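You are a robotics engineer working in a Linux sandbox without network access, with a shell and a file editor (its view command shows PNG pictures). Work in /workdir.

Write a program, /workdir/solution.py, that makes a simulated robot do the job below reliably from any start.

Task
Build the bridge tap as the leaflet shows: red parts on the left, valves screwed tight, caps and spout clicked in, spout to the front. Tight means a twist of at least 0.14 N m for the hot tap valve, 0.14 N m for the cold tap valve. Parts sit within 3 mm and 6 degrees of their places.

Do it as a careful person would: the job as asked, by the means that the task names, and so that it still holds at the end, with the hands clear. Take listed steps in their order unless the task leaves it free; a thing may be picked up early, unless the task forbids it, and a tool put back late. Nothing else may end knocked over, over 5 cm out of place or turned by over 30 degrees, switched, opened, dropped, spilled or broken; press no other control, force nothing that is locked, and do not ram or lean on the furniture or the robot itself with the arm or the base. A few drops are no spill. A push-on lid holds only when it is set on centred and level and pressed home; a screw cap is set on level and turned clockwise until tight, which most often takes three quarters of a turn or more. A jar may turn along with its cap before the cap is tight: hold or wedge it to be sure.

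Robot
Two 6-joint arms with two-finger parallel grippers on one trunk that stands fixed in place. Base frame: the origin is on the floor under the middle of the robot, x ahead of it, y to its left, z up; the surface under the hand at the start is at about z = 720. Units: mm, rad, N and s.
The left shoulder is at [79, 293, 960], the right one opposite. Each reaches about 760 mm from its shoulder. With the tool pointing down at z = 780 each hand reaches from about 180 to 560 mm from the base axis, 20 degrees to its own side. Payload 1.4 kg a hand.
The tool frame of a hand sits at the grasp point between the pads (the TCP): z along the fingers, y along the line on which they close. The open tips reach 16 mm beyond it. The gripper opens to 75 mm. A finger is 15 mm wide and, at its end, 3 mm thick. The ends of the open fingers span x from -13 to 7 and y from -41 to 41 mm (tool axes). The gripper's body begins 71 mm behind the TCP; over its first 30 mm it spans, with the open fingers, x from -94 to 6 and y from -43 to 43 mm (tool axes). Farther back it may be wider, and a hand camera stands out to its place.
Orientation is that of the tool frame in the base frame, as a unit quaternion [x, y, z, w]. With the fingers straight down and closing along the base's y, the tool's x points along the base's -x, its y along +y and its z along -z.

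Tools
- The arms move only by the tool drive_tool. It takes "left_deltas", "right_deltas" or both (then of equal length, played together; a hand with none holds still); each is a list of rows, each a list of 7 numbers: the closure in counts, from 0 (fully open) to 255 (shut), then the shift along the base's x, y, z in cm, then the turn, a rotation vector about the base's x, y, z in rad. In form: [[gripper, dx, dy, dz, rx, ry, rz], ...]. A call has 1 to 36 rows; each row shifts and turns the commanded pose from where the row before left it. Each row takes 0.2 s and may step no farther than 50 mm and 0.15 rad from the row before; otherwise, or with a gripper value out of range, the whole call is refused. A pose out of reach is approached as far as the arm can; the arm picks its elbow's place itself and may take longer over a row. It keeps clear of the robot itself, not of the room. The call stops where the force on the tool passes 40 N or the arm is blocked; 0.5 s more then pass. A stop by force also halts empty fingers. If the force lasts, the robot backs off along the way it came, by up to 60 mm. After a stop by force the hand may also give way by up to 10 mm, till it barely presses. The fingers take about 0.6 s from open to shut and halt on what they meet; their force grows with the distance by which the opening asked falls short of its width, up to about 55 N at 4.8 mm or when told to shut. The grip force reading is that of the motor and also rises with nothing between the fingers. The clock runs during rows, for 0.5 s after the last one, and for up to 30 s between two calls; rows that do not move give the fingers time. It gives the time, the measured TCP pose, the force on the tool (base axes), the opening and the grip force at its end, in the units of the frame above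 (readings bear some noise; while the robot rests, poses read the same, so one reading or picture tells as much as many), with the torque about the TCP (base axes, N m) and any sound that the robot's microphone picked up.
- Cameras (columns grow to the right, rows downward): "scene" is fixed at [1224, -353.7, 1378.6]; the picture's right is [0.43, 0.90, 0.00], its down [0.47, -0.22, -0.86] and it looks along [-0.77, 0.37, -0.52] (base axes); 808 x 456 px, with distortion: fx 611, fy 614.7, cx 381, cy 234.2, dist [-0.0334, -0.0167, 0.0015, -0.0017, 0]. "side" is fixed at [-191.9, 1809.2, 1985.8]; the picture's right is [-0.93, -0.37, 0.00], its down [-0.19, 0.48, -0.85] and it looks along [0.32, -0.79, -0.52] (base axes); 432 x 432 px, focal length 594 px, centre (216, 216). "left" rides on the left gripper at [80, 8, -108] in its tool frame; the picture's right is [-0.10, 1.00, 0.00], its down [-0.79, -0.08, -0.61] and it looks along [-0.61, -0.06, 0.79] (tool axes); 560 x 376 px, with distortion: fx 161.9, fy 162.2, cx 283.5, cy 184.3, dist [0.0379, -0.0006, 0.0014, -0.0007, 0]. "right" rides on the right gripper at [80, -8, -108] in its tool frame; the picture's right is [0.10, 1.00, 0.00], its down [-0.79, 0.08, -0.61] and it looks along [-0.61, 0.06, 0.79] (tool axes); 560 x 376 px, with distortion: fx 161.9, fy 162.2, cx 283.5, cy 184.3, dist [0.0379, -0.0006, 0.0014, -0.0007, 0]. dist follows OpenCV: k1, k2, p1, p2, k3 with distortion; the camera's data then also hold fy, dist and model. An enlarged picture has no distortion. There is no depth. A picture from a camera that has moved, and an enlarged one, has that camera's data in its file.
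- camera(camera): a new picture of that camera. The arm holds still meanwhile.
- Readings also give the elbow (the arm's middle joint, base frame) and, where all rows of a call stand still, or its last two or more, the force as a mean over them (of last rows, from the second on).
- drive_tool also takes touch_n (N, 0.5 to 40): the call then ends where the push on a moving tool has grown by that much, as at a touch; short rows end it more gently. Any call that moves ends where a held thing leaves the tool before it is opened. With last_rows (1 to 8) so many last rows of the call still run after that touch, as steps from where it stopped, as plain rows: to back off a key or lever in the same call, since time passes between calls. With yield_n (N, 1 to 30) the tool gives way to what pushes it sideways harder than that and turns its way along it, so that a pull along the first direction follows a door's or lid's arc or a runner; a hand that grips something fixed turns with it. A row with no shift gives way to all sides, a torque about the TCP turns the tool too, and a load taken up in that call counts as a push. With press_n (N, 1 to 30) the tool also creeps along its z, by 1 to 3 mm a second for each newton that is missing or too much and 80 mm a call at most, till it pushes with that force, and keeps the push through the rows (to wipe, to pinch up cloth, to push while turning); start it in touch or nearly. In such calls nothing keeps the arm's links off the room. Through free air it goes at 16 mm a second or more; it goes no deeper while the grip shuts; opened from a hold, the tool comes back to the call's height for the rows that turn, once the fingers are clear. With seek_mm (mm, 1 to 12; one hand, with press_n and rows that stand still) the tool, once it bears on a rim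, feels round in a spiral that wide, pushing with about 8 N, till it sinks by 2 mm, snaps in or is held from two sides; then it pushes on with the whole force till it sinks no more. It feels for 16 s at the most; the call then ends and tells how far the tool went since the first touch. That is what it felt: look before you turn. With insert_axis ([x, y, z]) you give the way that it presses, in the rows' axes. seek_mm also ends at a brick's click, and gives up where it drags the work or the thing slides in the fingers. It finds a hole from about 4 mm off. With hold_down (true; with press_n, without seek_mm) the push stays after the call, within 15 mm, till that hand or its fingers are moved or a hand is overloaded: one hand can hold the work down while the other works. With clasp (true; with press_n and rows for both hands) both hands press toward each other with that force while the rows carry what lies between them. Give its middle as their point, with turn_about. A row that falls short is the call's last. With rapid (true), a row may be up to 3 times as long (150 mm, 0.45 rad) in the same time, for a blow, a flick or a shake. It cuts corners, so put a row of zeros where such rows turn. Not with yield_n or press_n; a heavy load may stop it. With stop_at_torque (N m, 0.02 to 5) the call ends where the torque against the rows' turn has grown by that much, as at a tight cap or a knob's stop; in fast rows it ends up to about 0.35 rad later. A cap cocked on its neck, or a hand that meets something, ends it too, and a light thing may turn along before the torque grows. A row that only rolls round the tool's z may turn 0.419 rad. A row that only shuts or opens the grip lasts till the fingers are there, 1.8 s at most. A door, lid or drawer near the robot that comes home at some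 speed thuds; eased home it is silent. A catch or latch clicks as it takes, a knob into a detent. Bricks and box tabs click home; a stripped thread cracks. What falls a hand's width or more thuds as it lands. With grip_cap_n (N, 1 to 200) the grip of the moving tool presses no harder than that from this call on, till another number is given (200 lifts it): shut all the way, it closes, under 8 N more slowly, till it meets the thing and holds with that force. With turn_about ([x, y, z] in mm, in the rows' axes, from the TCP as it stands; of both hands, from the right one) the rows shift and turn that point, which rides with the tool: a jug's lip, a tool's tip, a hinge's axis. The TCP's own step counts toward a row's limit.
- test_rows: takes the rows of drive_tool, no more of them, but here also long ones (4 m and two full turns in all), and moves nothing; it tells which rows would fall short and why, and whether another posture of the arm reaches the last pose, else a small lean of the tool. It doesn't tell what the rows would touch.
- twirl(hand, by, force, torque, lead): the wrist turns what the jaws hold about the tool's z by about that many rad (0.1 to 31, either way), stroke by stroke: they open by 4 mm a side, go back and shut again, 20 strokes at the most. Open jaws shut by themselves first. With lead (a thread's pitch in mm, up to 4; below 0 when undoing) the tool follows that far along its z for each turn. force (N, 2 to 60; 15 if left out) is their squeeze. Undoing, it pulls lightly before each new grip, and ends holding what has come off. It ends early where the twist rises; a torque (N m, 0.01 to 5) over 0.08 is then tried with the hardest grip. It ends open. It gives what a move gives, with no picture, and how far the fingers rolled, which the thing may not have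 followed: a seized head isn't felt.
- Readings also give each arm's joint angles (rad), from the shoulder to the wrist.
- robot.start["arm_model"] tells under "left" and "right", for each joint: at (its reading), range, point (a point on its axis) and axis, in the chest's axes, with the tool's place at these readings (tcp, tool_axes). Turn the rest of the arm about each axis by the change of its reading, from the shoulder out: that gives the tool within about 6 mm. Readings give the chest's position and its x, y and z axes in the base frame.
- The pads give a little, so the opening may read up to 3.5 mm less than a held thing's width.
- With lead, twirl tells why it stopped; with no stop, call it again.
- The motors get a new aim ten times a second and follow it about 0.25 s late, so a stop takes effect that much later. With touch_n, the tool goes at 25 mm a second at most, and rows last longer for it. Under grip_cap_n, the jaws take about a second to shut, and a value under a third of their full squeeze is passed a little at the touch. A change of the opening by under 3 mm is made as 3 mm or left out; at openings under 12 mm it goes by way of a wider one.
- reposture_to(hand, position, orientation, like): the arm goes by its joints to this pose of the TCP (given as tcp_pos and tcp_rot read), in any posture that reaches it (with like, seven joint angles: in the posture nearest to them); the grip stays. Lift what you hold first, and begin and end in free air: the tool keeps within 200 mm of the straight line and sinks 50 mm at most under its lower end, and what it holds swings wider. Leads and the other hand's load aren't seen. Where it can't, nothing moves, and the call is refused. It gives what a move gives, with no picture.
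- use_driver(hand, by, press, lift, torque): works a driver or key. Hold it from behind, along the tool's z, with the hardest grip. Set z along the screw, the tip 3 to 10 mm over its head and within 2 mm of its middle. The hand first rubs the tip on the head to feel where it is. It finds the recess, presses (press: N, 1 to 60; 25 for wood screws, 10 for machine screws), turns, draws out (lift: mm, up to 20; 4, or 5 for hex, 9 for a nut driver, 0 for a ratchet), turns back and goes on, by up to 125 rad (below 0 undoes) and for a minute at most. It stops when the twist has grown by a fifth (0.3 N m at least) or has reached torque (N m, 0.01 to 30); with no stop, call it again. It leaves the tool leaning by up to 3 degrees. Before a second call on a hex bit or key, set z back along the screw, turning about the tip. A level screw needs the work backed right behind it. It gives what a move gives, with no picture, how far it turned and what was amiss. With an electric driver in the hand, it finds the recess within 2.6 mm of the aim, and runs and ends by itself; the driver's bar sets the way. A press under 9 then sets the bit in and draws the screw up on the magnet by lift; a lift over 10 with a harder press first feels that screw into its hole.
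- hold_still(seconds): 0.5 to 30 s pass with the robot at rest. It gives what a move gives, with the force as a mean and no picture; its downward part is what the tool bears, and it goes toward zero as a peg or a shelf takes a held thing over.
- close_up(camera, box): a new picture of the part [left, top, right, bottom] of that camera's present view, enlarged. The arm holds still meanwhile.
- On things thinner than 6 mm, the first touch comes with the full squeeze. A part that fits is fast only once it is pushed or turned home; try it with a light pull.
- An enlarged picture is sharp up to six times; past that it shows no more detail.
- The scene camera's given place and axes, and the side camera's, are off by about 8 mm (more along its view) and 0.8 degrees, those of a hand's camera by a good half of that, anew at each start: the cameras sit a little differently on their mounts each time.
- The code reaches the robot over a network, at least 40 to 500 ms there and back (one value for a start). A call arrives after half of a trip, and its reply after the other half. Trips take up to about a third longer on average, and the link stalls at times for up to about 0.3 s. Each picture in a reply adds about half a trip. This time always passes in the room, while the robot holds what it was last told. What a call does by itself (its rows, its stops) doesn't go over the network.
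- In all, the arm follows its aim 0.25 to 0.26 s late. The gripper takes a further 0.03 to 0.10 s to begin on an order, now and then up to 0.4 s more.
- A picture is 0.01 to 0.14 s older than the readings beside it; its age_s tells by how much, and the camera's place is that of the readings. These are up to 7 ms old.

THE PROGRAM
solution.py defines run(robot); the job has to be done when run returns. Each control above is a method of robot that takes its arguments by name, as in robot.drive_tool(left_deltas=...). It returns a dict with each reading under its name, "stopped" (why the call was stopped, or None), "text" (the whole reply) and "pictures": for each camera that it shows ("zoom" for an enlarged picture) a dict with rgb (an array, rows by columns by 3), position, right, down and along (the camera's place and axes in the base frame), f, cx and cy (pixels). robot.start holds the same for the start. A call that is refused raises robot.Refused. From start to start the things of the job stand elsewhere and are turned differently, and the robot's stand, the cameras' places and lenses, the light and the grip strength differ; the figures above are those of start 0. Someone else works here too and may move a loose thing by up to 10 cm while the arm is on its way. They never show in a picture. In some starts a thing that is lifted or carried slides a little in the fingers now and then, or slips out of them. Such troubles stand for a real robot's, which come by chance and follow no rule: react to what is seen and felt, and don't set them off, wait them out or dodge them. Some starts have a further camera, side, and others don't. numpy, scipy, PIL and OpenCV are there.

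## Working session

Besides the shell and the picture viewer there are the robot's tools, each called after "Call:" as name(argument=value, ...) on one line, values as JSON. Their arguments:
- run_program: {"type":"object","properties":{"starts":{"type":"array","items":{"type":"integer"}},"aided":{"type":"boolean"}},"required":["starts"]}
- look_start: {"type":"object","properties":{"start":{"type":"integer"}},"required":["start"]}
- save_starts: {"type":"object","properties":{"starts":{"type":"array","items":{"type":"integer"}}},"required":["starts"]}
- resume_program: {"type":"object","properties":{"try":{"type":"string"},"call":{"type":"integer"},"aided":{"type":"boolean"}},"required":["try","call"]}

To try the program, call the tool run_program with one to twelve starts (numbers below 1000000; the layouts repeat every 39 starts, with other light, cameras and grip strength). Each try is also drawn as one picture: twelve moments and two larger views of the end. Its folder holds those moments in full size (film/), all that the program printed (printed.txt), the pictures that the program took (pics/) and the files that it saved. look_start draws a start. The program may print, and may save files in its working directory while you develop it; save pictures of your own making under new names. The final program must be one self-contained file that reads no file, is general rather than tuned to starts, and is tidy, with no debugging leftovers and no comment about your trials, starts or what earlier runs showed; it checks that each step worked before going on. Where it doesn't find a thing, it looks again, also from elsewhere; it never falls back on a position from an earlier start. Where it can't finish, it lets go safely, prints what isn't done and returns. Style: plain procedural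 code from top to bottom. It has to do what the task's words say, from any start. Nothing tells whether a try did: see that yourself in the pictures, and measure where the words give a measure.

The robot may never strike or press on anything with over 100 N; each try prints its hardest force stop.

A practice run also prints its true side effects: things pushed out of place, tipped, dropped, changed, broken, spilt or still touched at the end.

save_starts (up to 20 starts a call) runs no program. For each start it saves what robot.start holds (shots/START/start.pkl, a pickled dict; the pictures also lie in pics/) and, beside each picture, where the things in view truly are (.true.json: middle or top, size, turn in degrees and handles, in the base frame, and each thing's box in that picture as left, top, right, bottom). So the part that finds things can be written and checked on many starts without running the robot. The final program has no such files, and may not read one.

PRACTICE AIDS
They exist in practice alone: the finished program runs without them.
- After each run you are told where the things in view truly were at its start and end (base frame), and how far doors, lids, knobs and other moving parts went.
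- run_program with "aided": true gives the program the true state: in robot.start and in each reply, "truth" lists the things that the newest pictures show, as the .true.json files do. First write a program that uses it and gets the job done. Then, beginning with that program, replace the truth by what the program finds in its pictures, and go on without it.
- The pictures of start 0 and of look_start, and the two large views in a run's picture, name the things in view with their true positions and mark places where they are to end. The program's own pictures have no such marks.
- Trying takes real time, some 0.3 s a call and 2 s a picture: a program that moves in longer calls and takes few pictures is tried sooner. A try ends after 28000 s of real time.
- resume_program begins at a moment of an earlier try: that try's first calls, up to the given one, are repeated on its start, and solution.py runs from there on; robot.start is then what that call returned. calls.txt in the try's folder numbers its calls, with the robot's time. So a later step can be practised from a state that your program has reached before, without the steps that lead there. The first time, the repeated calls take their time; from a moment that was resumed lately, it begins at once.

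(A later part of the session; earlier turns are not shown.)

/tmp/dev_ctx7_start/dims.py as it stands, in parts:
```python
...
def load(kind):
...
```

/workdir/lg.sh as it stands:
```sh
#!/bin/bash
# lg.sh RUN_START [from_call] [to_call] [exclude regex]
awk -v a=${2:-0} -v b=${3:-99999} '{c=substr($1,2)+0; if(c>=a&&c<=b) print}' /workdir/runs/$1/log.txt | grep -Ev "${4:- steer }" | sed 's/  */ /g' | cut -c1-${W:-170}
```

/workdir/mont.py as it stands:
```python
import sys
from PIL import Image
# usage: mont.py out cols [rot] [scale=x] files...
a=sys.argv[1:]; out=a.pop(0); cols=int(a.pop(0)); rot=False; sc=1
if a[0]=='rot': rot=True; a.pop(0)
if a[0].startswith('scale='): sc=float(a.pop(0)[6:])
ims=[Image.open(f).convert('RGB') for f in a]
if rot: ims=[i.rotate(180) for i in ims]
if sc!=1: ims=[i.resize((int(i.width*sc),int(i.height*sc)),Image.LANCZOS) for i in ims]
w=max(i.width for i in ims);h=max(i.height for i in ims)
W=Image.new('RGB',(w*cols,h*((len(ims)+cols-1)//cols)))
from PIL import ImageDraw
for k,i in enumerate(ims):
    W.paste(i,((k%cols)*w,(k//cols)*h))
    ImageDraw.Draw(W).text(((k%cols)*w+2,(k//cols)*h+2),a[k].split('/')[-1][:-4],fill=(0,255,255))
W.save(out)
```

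```bash
cd /workdir; W=230 ./lg.sh 036_start19 520 860 "(steer|paint|spot|scan|overlook)" | head -150
```

```text
[521 1179] travel left [240.11 582.64 962.71] rows 13 spare 4.00
[523 1186] travel left [430.11 532.64 962.71] rows 9 spare 4.00
[526 1190] travel left [520.11 532.64 962.71] rows 9 spare 4.00
[529 1197] travel left [270. 470. 982.71] rows 12 spare 4.00
[530 1203] travel right [ 240.11 -117.36 962.71] rows 25 spare 4.00
[539 1210] travel right [ 400.11 -117.36 962.71] rows 8 spare 4.00
[542 1223] SURVEY hot shroud59:404,-10,733,T103 cold shroud118:628,-128,741,T0 hot handle118:542,-151,741,T0 cold handle112:496,-269,742,T0 hot cap94:475,-123,738,T0 cold cap96:476,-184,738,T0 bush122:395,199,733,T0 spout79:658,35
[542 1223] PLAN hot shroud -2.22 left None 0 [0, 17] -1.76 -0.46 0 0
[542 1223] travel right [ 270. -470. 982.71] rows 21 spare 4.00
[543 1231] travel left [399.45 2.41 791.9 ] rows 28 spare 4.00
[546 1241] #260 hot shroud 0.75 [-0.97 0.13 1.3 ]
[548 1243] #261 hot shroud 0.79 [-0.12 0.59 0.87]
[554 1254] TRUTH valve shroud [404. -20. 738. 104.] y-70
[554 1254] gripped hot shroud 35.90 37
[555 1257] travel left [598.81 164.66 917.88] rows 33 spare 2.00
[558 1267] #262 seat 0.56 [ 0.1 -1.2 0.8] held 0.68 [ 6.7 -0.2 12.9] at [ 1.4 1.4 60.8]
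[558 1267] line up 0 off [-3.3 2.74] 48.82 tilt [-0.46 -1.65 0.01]
[563 1276] #263 seat 0.57 [-1.6 2.3 -0.4] held 0.73 [ 7.5 -0.1 11.7] at [ 0.6 -2.7 16.9]
[563 1276] line up 1 off [-0.24 -2.47] 4.95 tilt [ 0.22 0.24 -0. ]
[565 1278] #264 seat 0.58 [0.3 0.5 0.1] held 0.73 [ 7.5 -0.1 11.8] at [ 0.9 -0.6 15.9]
[565 1278] line up 2 off [ 0.21 -0.34] 3.92 tilt [-0.1 -0.06 -0. ]
[565 1278] MARK lined hot shroud cpu 226
[567 1280] #265 seat 0.56 [-0.3 0.1 -1.6] held 0.72 [ 7.5 -0.1 11.6] at [ 0.4 -0.4 12.6]
[567 1280] press 3 3 1
[569 1286] #266 seat 0.57 [-0.1 -0.3 1.1] held 0.72 [ 7.5 -0.1 11.6] at [ 0.7 -0.4 12.5]
[569 1286] press 3 5 2
[571 1292] #267 seat 0.56 [-0.1 -0.3 0.2] held 0.69 [ 7.3 -0.1 12.1] at [ 1. -0.6 11.8]
[573 1294] #268 seat 0.57 [-2.5 1.6 1.1] held 0.70 [ 7.3 -0.1 12.2] at [ 0.3 -0.3 16.1]
[573 1294] line up 0 off [-0.42 -0.09] 4.13 tilt [ 0.77 3.11 -0.02]
[576 1298] #269 seat 0.57 [ 0.8 0.2 -0.3] held 0.76 [ 7.4 -0.1 12.1] at [-0.6 -0.1 16.2]
[576 1298] line up 1 off [-1.34 0.05] 4.23 tilt [0.3 0.33 0. ]
[580 1303] #270 seat 0.59 [ 0.2 -0.4 -0. ] held 0.75 [ 7.3 -0.1 12.2] at [ 0.8 -0.8 18.4]
[580 1303] line up 2 off [-0.35 -0.43] 6.36 tilt [ 0.22 0.41 -0. ]
[580 1303] MARK lined hot shroud cpu 228
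[582 1305] #271 seat 0.58 [-0.4 0.2 -1.5] held 0.72 [ 7.5 -0.1 12. ] at [-0.2 -0.5 12.6]
[582 1305] press 3 3 1
[584 1311] #272 seat 0.58 [0.3 0.2 1.2] held 0.72 [ 7.5 -0.1 12. ] at [-0.5 -0.3 12.5]
[584 1311] press 3 5 2
[586 1317] #273 seat 0.57 [-0.1 0.2 0. ] held 0.71 [ 7.5 -0.1 12. ] at [-0.3 -0.4 12.4]
[588 1320] #274 seat 0.59 [-2.6 1.6 1. ] held 0.72 [ 7.2 -0.1 12.4] at [-0.3 -0.3 18. ]
[588 1320] line up 0 off [-1.44 -0. ] 6.00 tilt [ 0.48 1.56 -0.01]
[590 1322] #275 seat 0.59 [ 1. 0.2 -0. ] held 0.76 [ 7.4 -0.1 12.1] at [-0.8 -0.2 15.7]
[590 1322] line up 1 off [-1.48 -0.08] 3.66 tilt [ 0.12 0.18 -0. ]
[592 1324] #276 seat 0.58 [ 0.2 0.3 -0.1] held 0.75 [ 7.3 -0.1 12.2] at [ 0.6 -0.5 16. ]
[592 1324] line up 2 off [-0.07 -0.3 ] 3.98 tilt [-0.05 -0.34 0. ]
[592 1324] MARK lined hot shroud cpu 229
[594 1326] #277 seat 0.59 [-0.7 -0. -1.7] held 0.72 [ 7.4 -0.1 12.1] at [ 0.3 -0.3 12.6]
[594 1326] press 3 3 1
[596 1332] #278 seat 0.58 [ 0.4 -0.4 1.3] held 0.72 [ 7.5 -0.1 12. ] at [ 0.2 -0.2 12.3]
[596 1332] press 3 5 2
[598 1338] #279 seat 0.56 [0.1 0.6 0.3] held 0.67 [ 7.3 -0.1 12.4] at [ 0.7 -0.5 11.5]
[600 1340] #280 seat 0.56 [-2.1 1.8 0.7] held 0.75 [ 7. -0.1 12.8] at [ 0.7 -0.5 23.3]
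[600 1340] line up 0 off [-1.15 0.02] 11.31 tilt [ 1.09 4.76 -0.03]
[604 1346] #281 seat 0.55 [ 0.6 -0.8 0.4] held 0.73 [ 7.1 -0.1 12.8] at [-0.7 -0.3 16.4]
[604 1346] line up 1 off [-1.48 -0.06] 4.44 tilt [ 0.08 -0.29 0. ]
[606 1349] #282 seat 0.56 [ 0. -0. -0.5] held 0.77 [ 7.1 -0.1 12.8] at [ 0.5 -0.4 18.3]
[606 1349] line up 2 off [-0.59 -0.12] 6.27 tilt [ 0.2 0.46 -0. ]
[606 1349] MARK lined hot shroud cpu 230
[608 1351] #283 seat 0.60 [-0.4 0.7 -1.4] held 0.67 [ 7.2 -0.1 12.5] at [ 0.3 -0.3 12.2]
[608 1351] press 3 3 1
[610 1356] #284 seat 0.59 [ 0.1 -0.8 1.1] held 0.59 [ 7. -0. 13.1] at [ 1.1 -0.6 11.1]
[610 1356] press 3 5 2
[611 1362] TRUTH bridge body [609. 60. 819. 1.] y-90 hot tap valve [608. 150. 864. 1.] y-73
[612 1362] #285 seat 0.56 [-2.2 1.3 0.7] held 0.43 [ 6.9 -0. 13.5] at [ 2.8 -1.1 3.9]
[614 1365] #286 seat 0.56 [ 0.6 0.2 -1.9] held 0.54 [ 7.1 -0. 13.3] at [ 2.6 -1. 4. ]
[614 1365] press 4.08 3 0.00
[616 1367] #287 seat 0.57 [ 0.2 -0.3 0.9] held 0.54 [ 6.8 -0. 13.6] at [ 3.2 -1. 4.2]
[616 1367] press 4.03 5 0.00
[617 1370] TRUTH hot tap valve [610. 150. 864. 0.] y-73
[618 1370] #288 seat 0.56 [0.3 0.2 0. ] held 0.54 [ 6.8 -0. 13.5] at [ 3.1 -1. 4.2]
[618 1370] press 4.02 8 0.00
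[620 1374] #289 seat 0.56 [ 0.3 -0.4 0.3] held 0.55 [ 6.9 -0. 13.4] at [ 3.1 -1. 4.2]
[620 1374] press 4.02 12 0.00
[622 1377] #290 seat 0.57 [ 0.1 0.5 -0.1] held 0.54 [ 6.9 -0.1 13.4] at [ 3. -1. 4.2]
[622 1377] press 4.03 18 0.00
[624 1382] #291 seat 0.58 [ 0.4 -0. 0.2] held 0.55 [ 6.9 -0.1 13.3] at [ 3.1 -1.1 4.3]
[626 1388] travel left [ 380.1 -228.44 775.6 ] rows 30 spare 1.99
[628 1396] #292 hold 0.76 [ 6.5 -0.1 13.6]
[633 1406] put down, over by 50.19
[634 1410] travel left [ 262.52 -247.21 775.48] rows 9 spare 2.00
[636 1413] #293 hold 0.77 [ 6.3 -0.1 13.9]
[637 1414] REPLY ["left hand out of reach, approached as far as the arm can: row 2 (row 2: the arm would meet the robot's body; short by 5.0 mm and 0.0 rad)"] []
[639 1416] REPLY ["left hand out of reach, approached as far as the arm can: row 2 (row 2: the arm would meet the robot's body; short by 7.0 mm and 0.017 rad)"] []
[641 1418] REPLY ["left hand out of reach, approached as far as the arm can: row 1 (row 1: the arm would meet the robot's body; short by 4.0 mm and 0.0 rad)"] []
[643 1420] REPLY ["left hand out of reach, approached as far as the arm can: row 1 (row 1: the arm would meet the robot's body; short by 4.0 mm and 0.0 rad)"] []
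[645 1422] REPLY ["left hand out of reach, approached as far as the arm can: row 1 (row 1: the arm would meet the robot's body; short by 15.0 mm and 0.017 rad)"] []
[646 1423] put down, over by 46.57
[647 1426] travel left [ 304.82 -167.96 775.42] rows 17 spare 1.58
[649 1431] #294 hold 0.74 [ 6.5 -0.1 13.6]
[650 1432] REPLY ["left hand out of reach, approached as far as the arm can: row 2 (row 2: the arm would meet the robot's body; short by 5.0 mm and 0.0 rad)"] []
[652 1434] REPLY ["left hand out of reach, approached as far as the arm can: row 2 (row 2: the arm would meet the robot's body; short by 4.0 mm and 0.0 rad)"] []
[654 1436] REPLY ["left hand out of reach, approached as far as the arm can: row 2 (row 2: the arm would meet the robot's body; short by 4.0 mm and 0.0 rad)"] []
[656 1439] REPLY ["left hand out of reach, approached as far as the arm can: row 3 (row 3: the arm would meet the robot's body; short by 7.0 mm and 0.0 rad)"] []
[658 1440] REPLY ["left hand out of reach, approached as far as the arm can: row 1 (row 1: the arm would meet the robot's body; short by 6.0 mm and 0.017 rad)"] []
[659 1442] put down, over by 47.86
[660 1444] travel left [ 392.78 -129.89 775.49] rows 7 spare 0.93
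[662 1447] #295 hold 0.74 [ 6.4 -0.1 13.8]
[663 1450] REPLY ['stopped in row 6 (left hand): the force on the tool passed its limit at 48 N (the readings are from after the stop); the commanded pose is now the measured one'] [[-0.5, -0.3, 5.3], [1.16, 1.04, 0.12], [-0.1, 0.
[668 1458] put down, over by 42.82
[669 1461] travel left [ 265.33 -106.62 775.45] rows 16 spare 2.00
[671 1466] #296 hold 0.79 [10.8 -0.1 16.1]
[672 1468] REPLY ['stopped in row 6 (left hand): the force on the tool passed its limit at 47 N (the readings are from after the stop); the commanded pose is now the measured one'] [[-0.8, 1.4, 4.6], [1.28, 0.14, 0.1], [0.2, -0.2,
[677 1477] put down, over by 45.65
[678 1480] travel left [ 512.27 -209.27 798.43] rows 24 spare 2.00
[680 1486] #297 hold 0.73 [10.9 -0.2 16. ]
[685 1497] put down, over by 29.05
[686 1500] travel left [337.5 -66.57 780.51] rows 28 spare 2.00
[688 1507] #298 hold 0.75 [10.9 -0.1 16. ]
[689 1509] REPLY ['stopped in row 7 (left hand): the force on the tool passed its limit at 49 N (the readings are from after the stop); the commanded pose is now the measured one'] [[0.3, 1.1, 4.9], [1.25, 0.47, 0.16], [-0.2, -0.7
[694 1518] put down, over by 43.63
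[695 1519] TRUTH valve shroud [356. -80. 774. 1.] y64
[696 1520] TRUTH valve shroud [358. -82. 732. 0.] y64
[698 1523] #299 hot shroud 0.29 [-21.79 3.39 15.57]
[698 1523] MARK hot shroud cpu 236
[698 1523] travel left [310.11 192.64 962.71] rows 21 spare 4.00
[701 1529] travel left [490.11 242.64 962.71] rows 7 spare 4.00
[704 1534] travel left [280.11 442.64 962.71] rows 14 spare 0.75
[707 1541] travel left [520.11 442.64 962.71] rows 17 spare 4.00
[710 1548] travel left [270. 470. 982.71] rows 15 spare 4.00
[711 1555] travel right [310.11 -97.36 962.71] rows 23 spare 4.00
[714 1561] SURVEY hot shroud150:361,-73,725,T0 cold shroud118:628,-128,741,T0 hot handle118:542,-151,741,T0 cold handle112:496,-269,742,T0 hot cap94:475,-123,738,T0 cold cap96:476,-184,738,T0 bush122:395,199,733,T0 spout79:658,352
[714 1561] PLAN hot shroud -0.25 left None 0 [0, 11] -0.10 -0.14 0 0
[714 1561] travel right [ 270. -470. 982.71] rows 23 spare 4.00
[715 1570] travel left [358.33 -69.89 782.79] rows 27 spare 4.00
[717 1576] #312 hot shroud 0.78 [-0.04 -2.04 3.33]
[719 1579] #313 hot shroud 0.68 [-2.57 -1.17 0.97]
[724 1587] gripped hot shroud 35.10 37
[725 1590] travel left [602.16 163.86 929.65] rows 25 spare 2.00
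[727 1596] #314 seat 0.64 [ 0.7 -1.9 0.5] held 0.70 [ 7.3 -0.4 17.8] at [-1.2 4.6 58.1]
[727 1596] line up 0 off [-5.9 5.68] 46.11 tilt [ 0.65 -0.34 -0. ]
[733 1607] #315 seat 0.57 [-0.1 1.9 -0.1] held 0.62 [ 7.5 -0.3 17.6] at [ 2. -2.7 20.2]
[733 1607] line up 1 off [ 0.76 -2.33] 8.19 tilt [0.08 0.52 0. ]
[737 1612] #316 seat 0.56 [-0.7 -1.4 -0.1] held 0.58 [ 7.6 -0.2 17.5] at [ 1.8 0.6 19.9]
[737 1612] line up 2 off [0.51 0.97] 7.88 tilt [-0.34 0.23 0. ]
[739 1614] #317 seat 0.57 [ 0.1 -0.4 0.2] held 0.59 [ 7.6 -0.2 17.4] at [ 1.3 -0.6 19.8]
[739 1614] line up 3 off [-0.02 -0.17] 7.83 tilt [ 0.08 -0.05 0. ]
[739 1614] MARK lined hot shroud cpu 248
[741 1616] #318 seat 0.66 [-1.4 0.5 -0.8] held 0.62 [ 7.7 -0.3 17.4] at [ 1.1 -0.6 6.2]
[743 1618] #319 seat 0.63 [ 0. -0.2 -0. ] held 0.63 [ 6.7 -0.4 18.5] at [ 2.4 -1. -1.3]
[744 1619] TRUTH valve shroud [610. 150. 862. 1.] y98
[747 1623] #320 seated 0.61 0.71 off [-0.2 -1.5 1.7] h -0.6 yaw 34.4
[747 1623] MARK cold shroud cpu 248
[747 1623] PLAN cold shroud -6.20 right None 0 [1, 12] -6.01 -0.19 0 2
[747 1623] travel left [270. 470. 982.71] rows 18 spare 2.39
[748 1629] travel right [ 622.89 -130.42 797.65] rows 18 spare 2.25
[750 1634] #321 cold shroud 0.81 [-2.46 2.4 1.85]
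[753 1638] #322 cold shroud 0.78 [-0.62 0.07 0.29]
[758 1647] gripped cold shroud 34.80 37
[759 1650] travel right [607.31 -20.67 928.87] rows 16 spare 2.00
[761 1655] #323 seat 0.54 [-0.6 -1.4 -0.1] held 0.59 [ 9.1 -0. 18.1] at [-3.6 -0.4 65.2]
```

```bash
cd /workdir/runs/036_start19/v; python3 /workdir/mont.py /tmp/m.png 2 266.jpg 285.jpg 289.jpg 319.jpg
```

```text
(no output)
```

View /tmp/m.png

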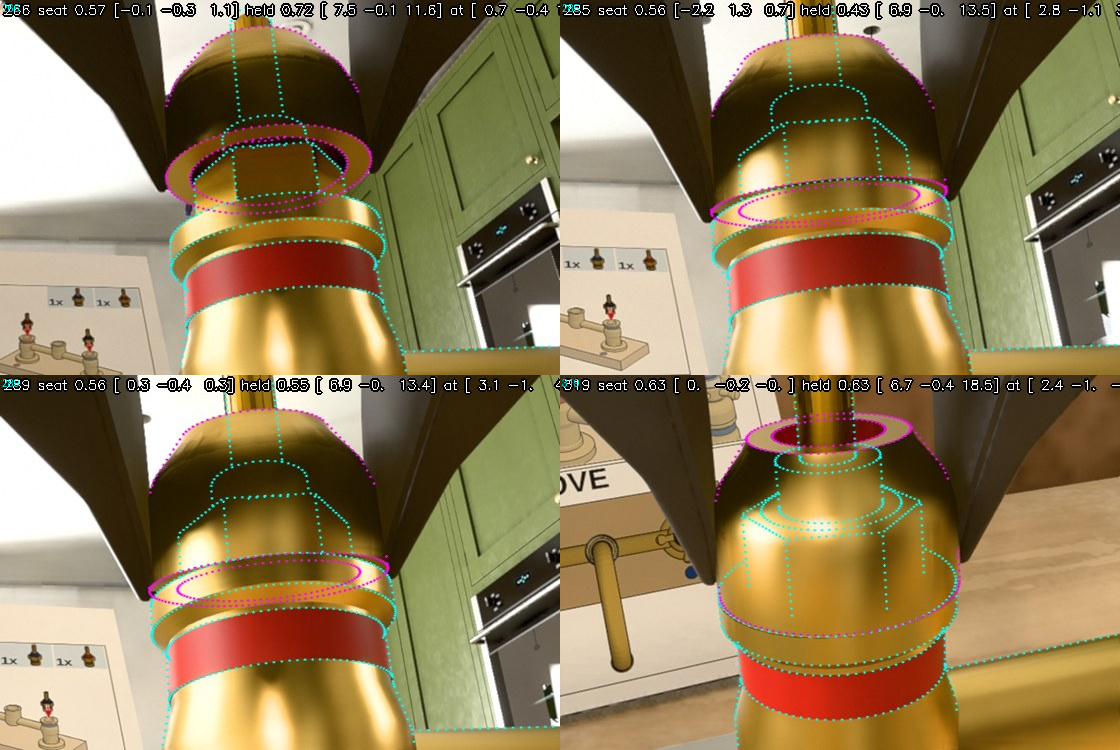

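```bash
cd /workdir; cat dev/hv.py; cat dev/hooks.py | head -120
```

```text
import sys;sys.path.insert(0,'/workdir/dev')
import hooks,pickle,glob,dbg
from p_main import *
def loadv(run,n,gap=19.2):
    v,Ts,label=pickle.load(open('/workdir/runs/%s/v/%03d.pkl'%(run,n),'rb'))
    T=v['T'];w=make_view(dict(rgb=cv2.imdecode(v['png'],1),position=T[:3,3],right=T[:3,0],down=T[:3,1],along=T[:3,2],f=v['f'],cx=v['c'][0]+.5,cy=v['c'][1]+.5))
    w.update({k:x for k,x in v.items() if k!='png'});w['hand']=moved(make_gripper(gap),v['tool'],False)
    return w,Ts,label
def state(run,call):
    ms=sorted(glob.glob('/workdir/runs/%s/m/*.pkl'%run));m=[x for x in ms if int(x[-8:-4])<=call][-1]
    hooks.restore(m);return m
def P(name): return [p for p in WORLD['parts'] if p['name']==name][0]
import numpy as np, os, pickle, cv2, time
S=dict(calls=0,n=0,file=None,t=0,quiet=False)
np.set_printoptions(precision=2,suppress=True,linewidth=200)
def log(*a):
    if S['quiet']: return
    s='[%d %.0f] '%(S['calls'],S['t'])+' '.join(('%.2f'%x if isinstance(x,(float,np.floating)) else str(x)) for x in a)
    if S['file']: S['file'].write(s+'\n');S['file'].flush()
    else: print(s)
def show(view,items,label):
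    S['n']+=1;log('#%d'%S['n'],label)
    if not S['file']: return
    import dbg
    os.makedirs('v',exist_ok=True)
    im=np.ascontiguousarray(dbg.draw(view,items,view.get('hand',()) if 'fingers' not in label else (),gap=7)[::-1,::-1])
    for c,w in(((0,0,0),3),((255,255,255),1)): cv2.putText(im,'%d %s'%(S['n'],label),(3,14),0,.45,c,w)
    cv2.imwrite('v/%03d.jpg'%S['n'],im[:,:,::-1],[1,88])
    keep={k:v for k,v in view.items() if k in('T','f','c','q','tool','gap')};keep['call']=S['calls']
    pickle.dump((dict(keep,png=cv2.imencode('.png',view['rgb'].astype(np.uint8))[1]),[T for _,T in items],label),open('v/%03d.pkl'%S['n'],'wb'))
def trace(arm,before,goal,side,aim,learn,rows):
    if S['file']:
        with open('trace.pkl','ab') as f: pickle.dump(dict(call=S['calls'],hand=arm['hand'],before=before,goal=goal,side=side,aim=aim,learn=learn,rows=rows,q=arm['q'],load=arm['load'],part=arm.get('part') and arm['part']['name'],slack=arm['slack'],force=arm['force']),f)
def mark(tag):
    import p_arm,p_parts
    log('MARK',tag,'cpu %.0f'%time.process_time())
    if not S['file']: return
    os.makedirs('m',exist_ok=True)
    W={k:v for k,v in p_arm.WORLD.items() if k not in('robot','reply','views')}
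    class P(pickle.Pickler):
        def persistent_id(s,o):
            for k,v in p_parts.KINDS.items():
                if o is v: return k
    with open('m/%04d.pkl'%S['calls'],'wb') as f: P(f).dump((W,p_arm.ARMS,S['n'],tag))
def restore(path,robot=None):
    import p_arm,p_parts
    class U(pickle.Unpickler):
        def persistent_load(s,k): return p_parts.KINDS[k]
    W,A,S['n'],tag=U(open(path,'rb')).load()
    p_arm.WORLD.update(W,robot=robot);p_arm.ARMS.update(A);[a.update(aim0=a['aim']) for a in A.values()];S['calls']=int(os.path.basename(path)[:4])
SEEN={}
def watch(truth):
    import p_arm
    held=[a['part']['sort'] for a in p_arm.ARMS.values() if a.get('part')]
    out=[]
    for t in (truth['things'] if isinstance(truth,dict) else truth):
        if 'centre' not in t: continue
        n=t['name'];p=np.array(list(t['centre'])+[t.get('tilt',0)],float)
        if any(h in n for h in held): continue
        twin=any(w in n for w in('flange','shroud','handle'))
        old=SEEN.setdefault(n,[])
        d=[np.abs(p-o).max() for o in old]
        if d and min(d)>1.5: out.append('%s %s y%.0f'%(n,p.round(1),t.get('yaw',0)))
        if not d or min(d)>1.5: SEEN[n]=old+[p] if twin else [p]
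    if out: log('TRUTH',*out)
class Proxy:
    def __init__(s,robot): s.r=robot;s.start=robot.start;s.Refused=robot.Refused;S['file']=open('log.txt','w');S['truth']=robot.start.get('truth')
    def __getattr__(s,k):
        f=getattr(s.r,k)
        def call(**o):
            r=f(**o);S['calls']+=1;S['t']=r.get('time_s',S['t'])
            if 'truth' in r and r['truth']: S['truth']=r['truth'];watch(r['truth'])
            extra=[l for l in r['text'].split('\n') if 'reach' in l or not l.startswith(('left','right','chest','time','stops so far'))]
            if k!='close_up' and (extra or r.get('stopped')): log('REPLY',extra,[r[h+x] for h in('left','right') for x in('_contact_force','_torque')] if r.get('stopped') else '',[x for x in r if 'sound' in x])
            return r
        return call
```

```bash
cd /workdir; cat > dev/bias.py <<'EOF'
import sys,glob,re,pickle,numpy as np,collections
np.set_printoptions(precision=1,suppress=True)
rows=collections.defaultdict(list)
for run in sorted(sum([glob.glob('/workdir/runs/%s_start*'%r) for r in sys.argv[1:]],[])):
    try: L=open(run+'/log.txt').read().split('\n')
    except: continue
    name=None;last=None;lined=None;out=[]
    for l in L:
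        m=re.search(r'MARK lined (.*) cpu',l)
        if m: name=m.group(1)
        m=re.search(r'#(\d+) seat ',l)
        if m: last=int(m.group(1))
        if re.search(r'#(\d+) seated ',l) and last and name:
            v,Ts,label=pickle.load(open(run+'/v/%03d.pkl'%last,'rb'))
            S,C=Ts;off=(C-S)[:3,3];sight=C[:3,3]-v['T'][:3,3];sight/=np.linalg.norm(sight)
            a=sight[:2]/np.linalg.norm(sight[:2]);al=off[:2]@a;ac=off[0]*-a[1]+off[1]*a[0]
            hand='L' if 'left' in [x for x in L[:L.index(l)] if 'travel' in x][-1] else 'R'
            out.append('%s%s %.1f/%.1f(%d)'%(hand,name.split()[-1][:3],al,ac,np.degrees(np.arcsin(sight[2]))))
            rows[name.split()[-1]].append((al,ac,off[2]));last=name=None
    print(run[-11:],' '.join(out))
for k,r in rows.items(): print(k,len(r),np.mean(r,0),np.std(r,0))
EOF
./py dev/bias.py 036 035 034
```

```text
034_start10 Lfla 0.7/-0.5(-37) Rfla 1.5/-0.3(-37) Lbod 0.1/-0.8(-38) Rval 1.4/-0.3(-16) Rval 0.2/-0.2(-30) Lshr 3.8/-0.1(-21) Rshr 2.6/0.2(-15) Lhan -2.2/-0.1(-32) Rhan -1.0/0.0(-31) Lcap 2.0/0.4(-21) Rcap 0.8/-0.1(-28) Rbus 0.0/-0.1(-29) Lspo 6.4/1.4(-15)
034_start13 Lfla 2.1/0.1(-30) Lfla 1.8/0.2(-13) Lbod 0.5/-0.9(-37) Rval -1.0/-0.2(-3) Rval 0.7/-0.2(-24) Lshr 3.3/0.2(-22) Rshr 3.2/-0.2(-17) Lhan -1.8/0.1(-24) Rhan -3.9/0.2(-20) Lcap 3.1/0.1(-11) Lcap 1.4/0.1(-3) Lbus -1.0/-0.3(-29) Lspo 21.2/1.6(2)
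034_start18 Lfla -4.0/0.1(-6) Rfla -4.8/0.2(-14) Lbod 3.2/1.5(-19) Rval 2.1/-0.3(-1) Rval -2.1/0.3(-2) Lshr 2.8/0.1(-7) Rshr 4.6/-0.3(-8) Lhan -3.5/0.2(-8) Rhan -3.6/0.1(-3) Lcap 1.6/0.2(-3) Rcap 2.1/-0.2(-3) Rbus -2.8/0.1(-5) Lspo 6.1/0.5(3)
/034_start2 Lfla -0.1/-0.8(-45) Lfla 1.6/-0.2(-44) Lfla 1.6/-0.1(-32) Lbod 0.4/-0.7(-85) Rval 0.3/0.2(-1) Rval -1.1/-0.1(-22) Lshr 2.6/-0.1(-40) Lshr 3.1/0.1(-23) Lhan -1.9/-0.1(-26) Rhan -4.7/-0.0(-18) Lcap 1.3/-0.1(-38) Lcap 0.7/0.1(-24) Lbus -0.1/0.1(-36) Lspo -0.3/0.1(-1)
034_start27 Rfla 2.1/-0.0(-14) Rfla 2.1/0.8(-65)
034_start31 Lfla 1.9/0.2(-31) Rfla 4.7/0.5(-22) Lbod 0.4/0.1(-27) Rval 1.6/-0.1(-22) Rval 0.3/0.1(-31) Rshr 1.4/-0.3(-15) Rshr 2.2/-0.3(-31) Lhan -3.3/0.3(-26) Rhan -2.1/0.2(-32) Rcap 4.7/-0.2(-15) Rcap 0.0/-0.1(-31) Rbus -0.1/0.0(-29) Lspo -0.2/0.0(-6)
034_start32 Lfla 2.1/-0.1(-31) Lfla 5.0/-1.3(-17)
034_start36 Lfla 1.4/-0.5(-37) Rfla 1.3/0.2(-37)
034_start37 Lfla 3.8/0.3(-22) Rfla 6.7/0.4(-29) Rbod 0.2/-0.3(-41) Rval 1.5/-0.1(-19) Rval 1.6/-0.4(-31) Rshr 2.7/0.0(-12) Rshr 1.4/-0.9(-81) Rhan -2.3/0.3(-16) Rhan -0.4/0.1(-32) Rcap 2.4/-0.1(-14) Rcap -2.6/-0.0(-31)
/034_start6 Lfla 2.2/0.5(-32) Rfla 1.8/0.2(-23) Rbod -0.1/-0.2(-33) Rval 1.0/0.0(-10) Rval -0.0/-0.3(-17) Lshr 2.7/0.2(-23) Rshr 2.0/0.1(-15) Lhan -3.5/-0.5(-19) Rhan -2.2/-0.2(-19) Lcap 1.6/0.2(-23) Rcap 1.1/-0.1(-16) Lbus -0.8/0.3(-23) Lspo -31.8/-6.7(-6)
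035_start13 Lspo 20.0/1.5(2)
036_start16 Lfla 2.5/-0.2(-22) Rfla 0.1/0.1(-38) Rbod 0.2/0.0(-44) Rval 1.0/-0.1(-23) Rval 0.4/-0.1(-31) Lshr 1.7/-0.0(-16) Lshr 2.3/0.1(6) Rhan -1.4/-0.2(-19) Rhan -3.4/-0.1(-32) Lcap 1.7/-0.0(-3) Rcap 0.9/-0.4(-31) Rbus 0.5/0.3(-37) Lspo -0.0/-0.0(2)
036_start18 Lfla -5.7/0.4(-10) Rfla -7.6/-0.7(-14) Lbod 3.0/1.4(-19) Rval 2.9/-0.6(0) Rval 0.8/0.4(-1) Lshr 4.0/-0.1(-7) Rshr 3.2/0.0(-8) Lhan -3.5/0.2(-8) Lhan -1.5/-0.2(-3) Rhan -3.8/-0.4(-1) Lcap 1.8/0.1(-4) Rcap 3.6/0.0(-2) Rbus 1.4/-0.4(-5)
036_start19 Lfla 2.1/0.3(-32) Rfla 1.2/0.1(-16) Lbod 0.3/-0.5(-38) Rval 0.1/-0.1(-2) Rval -0.7/0.0(-18) Lshr 2.6/-0.4(-23) Lshr 4.8/0.2(-8) Lhan -2.2/0.4(-12) Rhan -2.5/-0.5(-14) Lcap -0.8/0.1(-25) Lcap 3.0/0.2(-3) Lbus -0.5/-0.3(-29) Lspo -0.9/-0.2(-10)
036_start21 Rfla -2.2/-0.1(-11) Rfla 7.6/0.5(-28) Rbod -0.3/-0.2(-38) Rval 1.3/-0.1(-14)
036_start25 Lfla 0.5/-0.7(-44) Lfla 1.7/-0.3(-30) Lbod -0.2/-0.1(-44) Rval -0.0/0.2(-5) Rval 0.8/-0.2(-25) Lshr 3.1/-0.0(-8) Lshr 2.3/0.1(7) Lhan -2.0/-0.1(-28) Rhan -3.8/-0.4(-22) Lcap -0.1/0.1(-36) Lcap 2.0/0.3(-22) Lbus 0.4/-0.2(-35) Lspo 1.6/0.2(-2)
036_start27 Rfla 0.1/0.1(-22) Rfla 1.4/1.2(-65) Rbod -3.1/2.5(-7) Rval 1.4/-0.0(-28) Rval 0.1/-0.2(-32) Rshr 3.3/-0.5(-22) Rshr 4.0/0.0(-37) Rhan -3.5/0.3(-26) Rhan -3.2/0.8(-34) Rcap -1.6/0.3(-24) Rcap -0.5/-0.2(-38) Rbus -0.4/0.2(-37) Lspo -1.9/0.1(-7)
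036_start29 Lfla 2.3/0.2(-29) Rfla 2.9/0.1(-30) Lbod -0.1/-0.1(-33) Rval -0.0/-0.1(-9) Rval -0.3/-0.1(-24) Lshr 2.4/-0.1(-22) Rshr 3.3/-0.2(-23) Lhan -2.7/-0.3(-9) Rhan -3.7/-0.1(-19) Lcap 1.4/0.1(-3) Rcap -0.2/0.1(-24) Rbus -6.3/-1.1(-15)
036_start30 Lfla 1.5/-0.0(-31) Rfla 1.3/0.5(-29) Lbod 0.7/-0.6(-35) Rval 0.6/-0.1(-9) Rval 1.0/0.1(-22)
036_start32 Lfla 1.8/-0.2(-31) Lfla 6.6/-1.7(-16) Lbod -0.4/-0.2(-38) Rval 1.3/-0.1(0) Rval -0.4/-0.1(-23) Lshr 3.5/0.2(-25) Rshr 2.5/0.1(-16) Lhan -2.7/-0.7(-27) Rhan -3.9/-0.0(-19) Lcap 0.6/0.1(-26) Rcap 2.2/-0.4(-17) Lbus 0.9/0.1(-24) Lspo 0.5/0.0(-11)
036_start35 Lfla 1.1/0.1(-21) Rfla 2.7/0.6(-29) Lbod 0.4/-0.0(-27) Rval 0.9/0.0(-13) Rval -0.5/-0.3(-24) Rshr 2.6/0.0(-8) Rshr 3.4/-0.0(-22) Rhan -3.7/-0.3(-11) Rhan -3.0/-0.1(-23) Rcap 3.9/-0.1(-4) Rcap 0.1/-0.4(-23) Rbus 0.0/-0.2(-23) Lspo 1.4/0.1(-13)
036_start37 Lfla 4.8/0.1(-23) Rfla 6.6/0.4(-28) Rbod 0.4/-1.0(-42) Rval 2.3/-0.1(-22) Rval 1.1/-0.2(-21)
/036_start6 Lfla 2.1/-0.4(-34) Rfla 5.7/-0.2(-23) Rbod -0.2/0.4(-33) Rval -0.0/-0.1(-10) Rval 0.8/-0.1(-16) Lshr 3.0/-0.2(-22) Rshr 1.8/-0.1(-16) Lhan -4.4/0.4(-18) Rhan -2.7/0.1(-19) Lcap 1.3/0.1(-16) Rcap 1.6/-0.1(-15) Lbus -0.5/0.2(-23) Lspo -1.4/0.5(-10)
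flange 45 [ 1.7  0.  -1.1] [3.  0.5 1.7]
body 19 [0.3 0.  0. ] [1.2 0.9 0.7]
valve 37 [ 0.6 -0.1  5.6] [1.  0.2 0.6]
shroud 32 [ 2.9 -0.1 -1. ] [0.8 0.2 0.6]
handle 33 [-2.8 -0.   0.9] [1.  0.3 0.4]
cap 32 [1.3 0.  0.8] [1.5 0.2 0.6]
bush 15 [-0.6 -0.1  0.8] [1.8 0.3 2.6]
spout 14 [ 1.5 -0.1 -2.3] [11.7  1.9  4.7]
```

```bash
cd /workdir; python3 - <<'EOF'
import json,glob
f=sorted(glob.glob('shots/*/pics/*scene.true.json'))[:40]
seen={}
for x in f:
    d=json.load(open(x))
    for t in (d['things'] if isinstance(d,dict) else d):
        seen.setdefault(t['name'],set()).add(tuple(t.get('size',())))
for k,v in seen.items(): print(k,list(v)[:6])
EOF
cat dev/p_fit.py; sed -n 1,179p dev/p_solid.py
```

```text
deck flange [(54.0, 54.0, 12.0)]
bridge body [(216.0, 36.0, 78.0)]
valve shroud [(37.0, 37.0, 24.0)]
cross handle [(61.0, 61.0, 16.0)]
spout bush [(32.0, 32.0, 35.0)]
hot tap valve [(27.0, 24.0, 68.0)]
hot index cap [(22.0, 22.0, 13.0)]
cold tap valve [(27.0, 24.0, 68.0)]
cold index cap [(22.0, 22.0, 13.0)]
swan neck spout [(28.0, 146.0, 214.0)]
oak tap deck [(280.0, 110.0, 64.0)]
tap kit board [(800.0, 330.0, 40.0)]
from p_solid import *

# ---------------------------------------------------------------- fitting outlines to pictures

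def make_view(picture):
    """A picture without distortion, with its camera pose and its maps of colour edges."""
    axes = np.array([picture['right'], picture['down'], picture['along']], float).T
    u, _, v = np.linalg.svd(axes)
    rgb = np.asarray(picture['rgb'], np.float32)
    tone = np.sqrt(cv2.GaussianBlur(rgb, (0, 0), .9) + 8) * 16
    r, g, b = cv2.split(tone)
    layers = cv2.merge([(r + g + b) * .25, (r + g) * .6 - b * 1.2, (r - g) * 1.1])
    dx, dy = cv2.Sobel(layers, -1, 1, 0, scale=.125), cv2.Sobel(layers, -1, 0, 1, scale=.125)
    xx, yy, xy = (dx * dx).sum(2), (dy * dy).sum(2), (dx * dy).sum(2)
    faint = max(1.0, 5 * float(np.percentile(xx + yy, 30)))
    return dict(T=pose(picture['position'], u @ v), f=float(picture['f']), rgb=rgb,
                c=np.array([picture['cx'], picture['cy']], float) - .5,
                edges=cv2.merge([xx - yy, 2 * xy, xx + yy]) / faint)


def sample(image, uv):
    flat = np.ascontiguousarray(uv.reshape(len(uv), -1, 2), np.float32)
    return cv2.remap(image, flat, None, cv2.INTER_LINEAR).reshape(uv.shape[:-1] + image.shape[2:])


def across(view, T, points, tangents):
    """Pixels of outline points, and the picture's directions across the outline there."""
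    uv = project(view, apply(T, points))[0]
    d = project(view, apply(T, points + .1 * tangents))[0] - uv
    d /= np.linalg.norm(d, axis=1)[:, None] + 1e-9
    return uv, np.c_[-d[:, 1], d[:, 0]]


def edges_near(view, uv, normal, reach):
    """Offsets and weights of the like-directed edges on a short line across each outline point."""
    steps = np.arange(-reach - 1, reach + 2)
    e = sample(view['edges'], uv[:, None] + normal[:, None] * steps[:, None])
    aligned = e[..., 0] * (normal[:, :1] ** 2 - normal[:, 1:] ** 2) + e[..., 1] * 2 * normal[:, :1] * normal[:, 1:]
    size = np.sqrt(np.maximum(aligned + e[..., 2], 0) / 2)
    a, b, c = size[:, :-2], size[:, 1:-1], size[:, 2:]
    peak = (b >= a) & (b > c)
    weight = np.clip(aligned / (e[..., 2] + 2), 0, 1)[:, 1:-1] ** 3 * peak
    return steps[1:-1] + .5 * (a - c) / np.where(peak, a - 2 * b + c, -1) * peak, weight


def pixel_rates(view, T, points, normal, pivot):
    """How fast outline points cross the picture as the thing shifts, and turns about the pivot."""
    world = apply(T, points)
    c = apply(inv(view['T']), world)
    g = np.c_[normal, -(normal * c[:, :2]).sum(1) / c[:, 2]] * (view['f'] / c[:, 2:]) @ view['T'][:3, :3].T
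    return np.c_[g, np.cross(world - pivot, g)]


def fit(solids, T, views, doubt, pivot=None, screens=(), reach=8, prior=None):
    """Moves a thing from pose T till its outline lies on the edges of the views. doubt is the spread of the prior
    pose (three shifts, three turns about the pivot). Gives the pose, the share of outline found and the spread left."""
    prior = T if prior is None else prior
    local = np.zeros(3) if pivot is None else pivot
    stiffness = np.diag(1 / np.square(doubt))
    share, info = 0.0, stiffness
    for width in [w for w in (reach, reach / 2) if w > 3] + [3, 2]:
        pivot, rates, offsets, weights = apply(T, local), [], [], []
        for view in views:
            points, tangents = outline(solids, T, view, screens)
            if len(points) > 8:
                uv, normal = across(view, T, points, tangents)
                offset, weight = edges_near(view, uv, normal, int(1.5 * width) + 1)
                rates.append(pixel_rates(view, T, points, normal, pivot))
                offsets.append(offset)
                weights.append(weight)
        if not rates:
            return T, 0.0, np.array(doubt, float)
        rates, offsets, weights = map(np.concatenate, (rates, offsets, weights))
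        off = np.r_[pivot - apply(prior, local), rotvec(T[:3, :3] @ prior[:3, :3].T)]
        step = np.zeros(6)
        for sigma in width * np.array([.6, .5, .42, .36, .3, .3]):
            miss = offsets - (rates @ step)[:, None]
            belief = weights * np.exp(-.5 * (miss / sigma) ** 2)
            total = belief.sum(1)
            trust = total / (total + .15) / (3 * sigma ** 2)
            info = rates.T @ (rates * trust[:, None]) + stiffness
            pull = rates.T @ (trust * (belief * miss).sum(1) / (total + 1e-9)) - stiffness @ (off + step)
            step += np.linalg.solve(info, pull)
        share = float((weights * np.exp(-.5 * (offsets - (rates @ step)[:, None]) ** 2)).max(1).mean())
        T = shifted(turned(T, step[3:], pivot), step[:3])
    return T, share, np.sqrt(np.diag(np.linalg.inv(info)))


def coarse_map(view, blur):
    if ('coarse', blur) not in view:
        e = view['edges']
        soft = e[..., :2] / (e[..., 2:] + 6 + cv2.GaussianBlur(e[..., 2], (0, 0), 2.5)[..., None])
        view['coarse', blur] = cv2.GaussianBlur(soft, (0, 0), blur * .7)
    return view['coarse', blur]


def slide(solids, T, view, radius, pivot, screens=(), blur=2, keep=1):
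    """The best places for a thing when it is slid across the view by up to radius (mm): (score, pose) each."""
    points, tangents = outline(solids, T, view, screens)
    if len(points) < 12:
        return []
    some = np.linspace(0, len(points) - 1, min(len(points), 220)).astype(int)
    uv, n = across(view, T, points[some], tangents[some])
    scale = view['f'] / project(view, apply(T, pivot))[1]
    half = int(radius * scale / blur) + 1
    edge = half * blur
    field = coarse_map(view, blur)
    padded = cv2.copyMakeBorder(field, edge, edge + 1, edge, edge + 1, cv2.BORDER_CONSTANT)
    score = np.zeros((2 * half + 1, 2 * half + 1, 2), np.float32)
    wanted = np.c_[n[:, 0] ** 2 - n[:, 1] ** 2, 2 * n[:, 0] * n[:, 1]].astype(np.float32)
    for (u, v), w in zip(np.round(uv).astype(int), wanted):
        score += padded[v:v + 2 * edge + 1:blur, u:u + 2 * edge + 1:blur] * w
    score = score.sum(2) / len(uv)
    v, u = np.nonzero(score >= cv2.dilate(score, np.ones((5, 5), np.uint8)))
    best = np.argsort(-score[v, u])[:keep]
    return [(float(score[v[k], u[k]]), shifted(T, view['T'][:3, :2] @ [u[k] - half, v[k] - half] * blur / scale))
            for k in best]
from p_math import *

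# ---------------------------------------------------------------- solids and their outlines

def lathe(profile, origin=(0, 0, 0), axis=Z, seen=True):
    """A turned solid. The profile runs anticlockwise through (radius, height, is the corner a visible line)."""
    a = np.array(profile, float)
    d = np.diff(a[:, :2], axis=0)
    length = np.linalg.norm(d, axis=1)
    along = d / length[:, None]
    normal = np.c_[along[:, 1], -along[:, 0]]
    T = pose(origin, rot(swing(Z, axis)))
    mid = (a[:, 1].max() + a[:, 1].min()) / 2
    return dict(T=T, rz=a[:, :2], line=a[:, 2] > 0, along=along, normal=normal, length=length, seen=seen,
                level=(normal * a[:-1, :2]).sum(1), middle=apply(T, [0, 0, mid]),
                reach=np.hypot(a[:, 0], a[:, 1] - mid).max())


def hull(points, seen=True, lined=True):
    """The convex solid round these points. Without lined, only its silhouette shows."""
    points = np.array(points, float)
    h = ConvexHull(points)
    face, corner = np.nonzero(h.neighbors > np.arange(len(h.neighbors))[:, None])
    other = h.neighbors[face, corner]
    bent = (h.equations[face, :3] * h.equations[other, :3]).sum(1) < .9999
    face, corner, other = face[bent], corner[bent], other[bent]
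    middle = points.mean(0)
    return dict(T=np.eye(4), normal=h.equations[:, :3], level=-h.equations[:, 3], seen=seen, lined=lined,
                start=points[h.simplices[face, (corner + 1) % 3]], end=points[h.simplices[face, (corner + 2) % 3]],
                faces=np.c_[face, other], middle=middle, reach=np.linalg.norm(points - middle, axis=1).max())


def box(x0, x1, y0, y1, z0, z1, seen=True):
    return hull([(x, y, z) for x in (x0, x1) for y in (y0, y1) for z in (z0, z1)], seen)


def moved(solids, T, seen=True):
    return [dict(s, T=T @ s['T'], middle=apply(T, s['middle']), seen=seen and s['seen']) for s in solids]


def spread(lengths, step):
    """For pieces of these lengths: the piece and the fraction along it of evenly spaced samples."""
    count = np.maximum(1, np.round(lengths / step)).astype(int)
    piece = np.repeat(np.arange(len(count)), count)
    return piece, (np.arange(len(piece)) - (np.cumsum(count) - count)[piece] + .5) / count[piece]


def solid_outline(s, eye, step):
    """Points, tangents and outward directions of the lines that one solid shows to an eye (its own frame)."""
    if 'rz' not in s:
        facing = (s['normal'] @ eye > s['level'])[s['faces']].sum(1)
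        shown = facing > 0 if s['lined'] else facing == 1
        start, run = s['start'][shown], (s['end'] - s['start'])[shown]
        length = np.linalg.norm(run, axis=1)
        i, t = spread(length, step)
        return start[i] + t[:, None] * run[i], (run / length[:, None])[i], s['normal'][s['faces'][shown]].sum(1)[i]
    rz, normal = s['rz'], s['normal']
    away, bearing = np.hypot(eye[0], eye[1]), heading(eye)
    i, t = spread(2 * np.pi * rz[:, 0], step)
    angle = 2 * np.pi * t
    before, after = np.maximum(i - 1, 0), np.minimum(i, len(normal) - 1)
    if np.allclose(rz[0], rz[-1]):
        before = (i - 1) % len(normal)
    front = [normal[k, 0] * away * np.cos(angle) + normal[k, 1] * eye[2] > s['level'][k] for k in (before, after)]
    keep = ((front[0] != front[1]) | (s['line'][i] & front[0])) & (rz[i, 0] > 1) & (i < len(rz) - 1)
    rings = np.c_[rz[i], angle, np.zeros((len(i), 2)), np.ones(len(i)), normal[before] + normal[after]][keep]
    with np.errstate(divide='ignore', invalid='ignore'):
        graze = (s['level'] - normal[:, 1] * eye[2]) / (normal[:, 0] * away)
    k = np.flatnonzero((np.abs(graze) < 1) & (normal[:, 0] > 0) & (s['length'] > .4 * step))
    i, t = spread(s['length'][k], step)
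    k = k[i]
    flank = np.c_[rz[k] + s['along'][k] * (t * s['length'][k])[:, None], np.arccos(graze[k]), s['along'][k],
                  np.zeros(len(k)), normal[k]]
    r, z, angle, dr, dz, around, nr, nz = np.r_[rings, flank, flank * [1, 1, -1, 1, 1, 1, 1, 1]].T
    c, n = np.cos(angle + bearing), np.sin(angle + bearing)
    return np.c_[r * c, r * n, z], np.c_[dr * c - around * n, dr * n + around * c, dz], np.c_[nr * c, nr * n, nz]


def hidden(solids, points, eye):
    """Which points have one of the solids between them and the eye."""
    out = np.zeros(len(points), bool)
    rays = eye - points
    span = np.linalg.norm(rays, axis=1)
    rays = rays / span[:, None]
    for s in solids:
        to = s['middle'] - points
        ahead = np.clip((to * rays).sum(1), 0, span)
        k = np.flatnonzero(~out & (((to - ahead[:, None] * rays) ** 2).sum(1) < s['reach'] ** 2))
        if not len(k):
            continue
        p, d = apply(inv(s['T']), points[k]), rays[k] @ s['T'][:3, :3]
        with np.errstate(divide='ignore', invalid='ignore'):
            if 'rz' in s:
                nr, nz = s['normal'].T
                g, h = s['level'] - nz * p[:, 2:], -nz * d[:, 2:]
                a = nr ** 2 * (d[:, :2] ** 2).sum(1)[:, None] - h * h
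                b = nr ** 2 * (p[:, :2] * d[:, :2]).sum(1)[:, None] - g * h
                c = nr ** 2 * (p[:, :2] ** 2).sum(1)[:, None] - g * g
                root = np.sqrt(b * b - a * c + 1e-9)
                for t in ((-b - root) / a, (-b + root) / a):
                    r = np.hypot(p[:, :1] + t * d[:, :1], p[:, 1:2] + t * d[:, 1:2]) - s['rz'][:-1, 0]
                    z = p[:, 2:] + t * d[:, 2:] - s['rz'][:-1, 1]
                    on = r * s['along'][:, 0] + z * s['along'][:, 1]
                    hit = (t > 0) & (t < span[k, None]) & (on >= 0) & (on <= s['length']) & (abs(r * nr + z * nz) < .05)
                    out[k] |= hit.any(1)
            else:
                rate = d @ s['normal'].T
                t = (s['level'] - p @ s['normal'].T) / (rate + 1e-12)
                enter, leave = np.where(rate < 0, t, 0).max(1), np.where(rate >= 0, t, 1e9).min(1)
                out[k] |= (enter < leave) & (enter < span[k])
    return out


def outline(solids, T, view, screens=(), gap=6):
    """The visible lines of a thing at pose T, about gap pixels apart: points and tangents in the thing's frame."""
    eye = apply(inv(T), view['T'][:3, 3])
    found = []
    for s in solids:
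        if s['seen']:
            step = gap * max(np.linalg.norm(s['middle'] - eye), 90) / view['f']
            p, t, n = solid_outline(s, apply(inv(s['T']), eye), step)
            found.append(np.c_[apply(s['T'], p), t @ s['T'][:3, :3].T, n @ s['T'][:3, :3].T])
    found = np.concatenate(found)
    found = found[in_view(view, apply(T, found[:, :3]), 3)]
    lifted = found[:, :3] + .25 * found[:, 6:]
    found = found[~hidden(list(solids) + moved(screens, inv(T)), lifted, eye)]
    return found[:, :3], found[:, 3:6]


def project(view, points):
    c = apply(inv(view['T']), points)
    return c[..., :2] / np.maximum(c[..., 2:], 1) * view['f'] + view['c'], c[..., 2]


def in_view(view, points, margin=0):
    uv, depth = project(view, points)
    return (depth > 20) & (uv >= margin).all(-1) & (uv <= np.array(view['rgb'].shape[1::-1]) - 1 - margin).all(-1)


def distance(solids, points, far=40):
    """How far points are from the nearest of the solids (below 0 inside one), up to far."""
    flat = points.reshape(-1, 3)
    out = np.full(len(flat), float(far))
    low, high = flat.min(0), flat.max(0)
    for s in solids:
        span = s['reach'] + far
        if (s['middle'] < low - span).any() or (s['middle'] > high + span).any():
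            continue
        k = np.flatnonzero(((flat - s['middle']) ** 2).sum(1) < span ** 2)
        p = apply(inv(s['T']), flat[k])
        if 'rz' in s:
            r, z = np.hypot(p[:, :1], p[:, 1:2]) - s['rz'][:-1, 0], p[:, 2:] - s['rz'][:-1, 1]
            on = r * s['along'][:, 0] + z * s['along'][:, 1]
            off = r * s['normal'][:, 0] + z * s['normal'][:, 1]
            d = np.sqrt((off ** 2 + (on - np.clip(on, 0, s['length'])) ** 2).min(1))
            rise = s['along'][:, 1] * s['length']
            d[(((z >= 0) != (z >= rise)) & (off * rise < 0)).sum(1) % 2 == 1] *= -1
        else:
            d = (p @ s['normal'].T - s['level']).max(1)
        out[k] = np.minimum(out[k], d)
    return out.reshape(points.shape[:-1])


def skin(solids, step):
    """Points about a step apart over the solids: on the edges of flat-sided ones, all round turned ones."""
    found = []
    for s in solids:
        if 'rz' in s:
            i, t = spread(s['length'], step)
            ring = np.r_[s['rz'][i] + s['along'][i] * (t * s['length'][i])[:, None], s['rz'][s['line']]]
            i, t = spread(2 * np.pi * ring[:, 0], step)
            p = np.c_[ring[i, 0] * np.cos(2 * np.pi * t), ring[i, 0] * np.sin(2 * np.pi * t), ring[i, 1]]
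        else:
            run = s['end'] - s['start']
            i, t = spread(np.linalg.norm(run, axis=1), step)
            p = np.r_[s['start'], s['end'], s['start'][i] + t[:, None] * run[i]]
        found.append(apply(s['T'], p))
    found = np.concatenate(found)
    return found[np.unique(np.round(found / (.6 * step)), axis=0, return_index=True)[1]]
```

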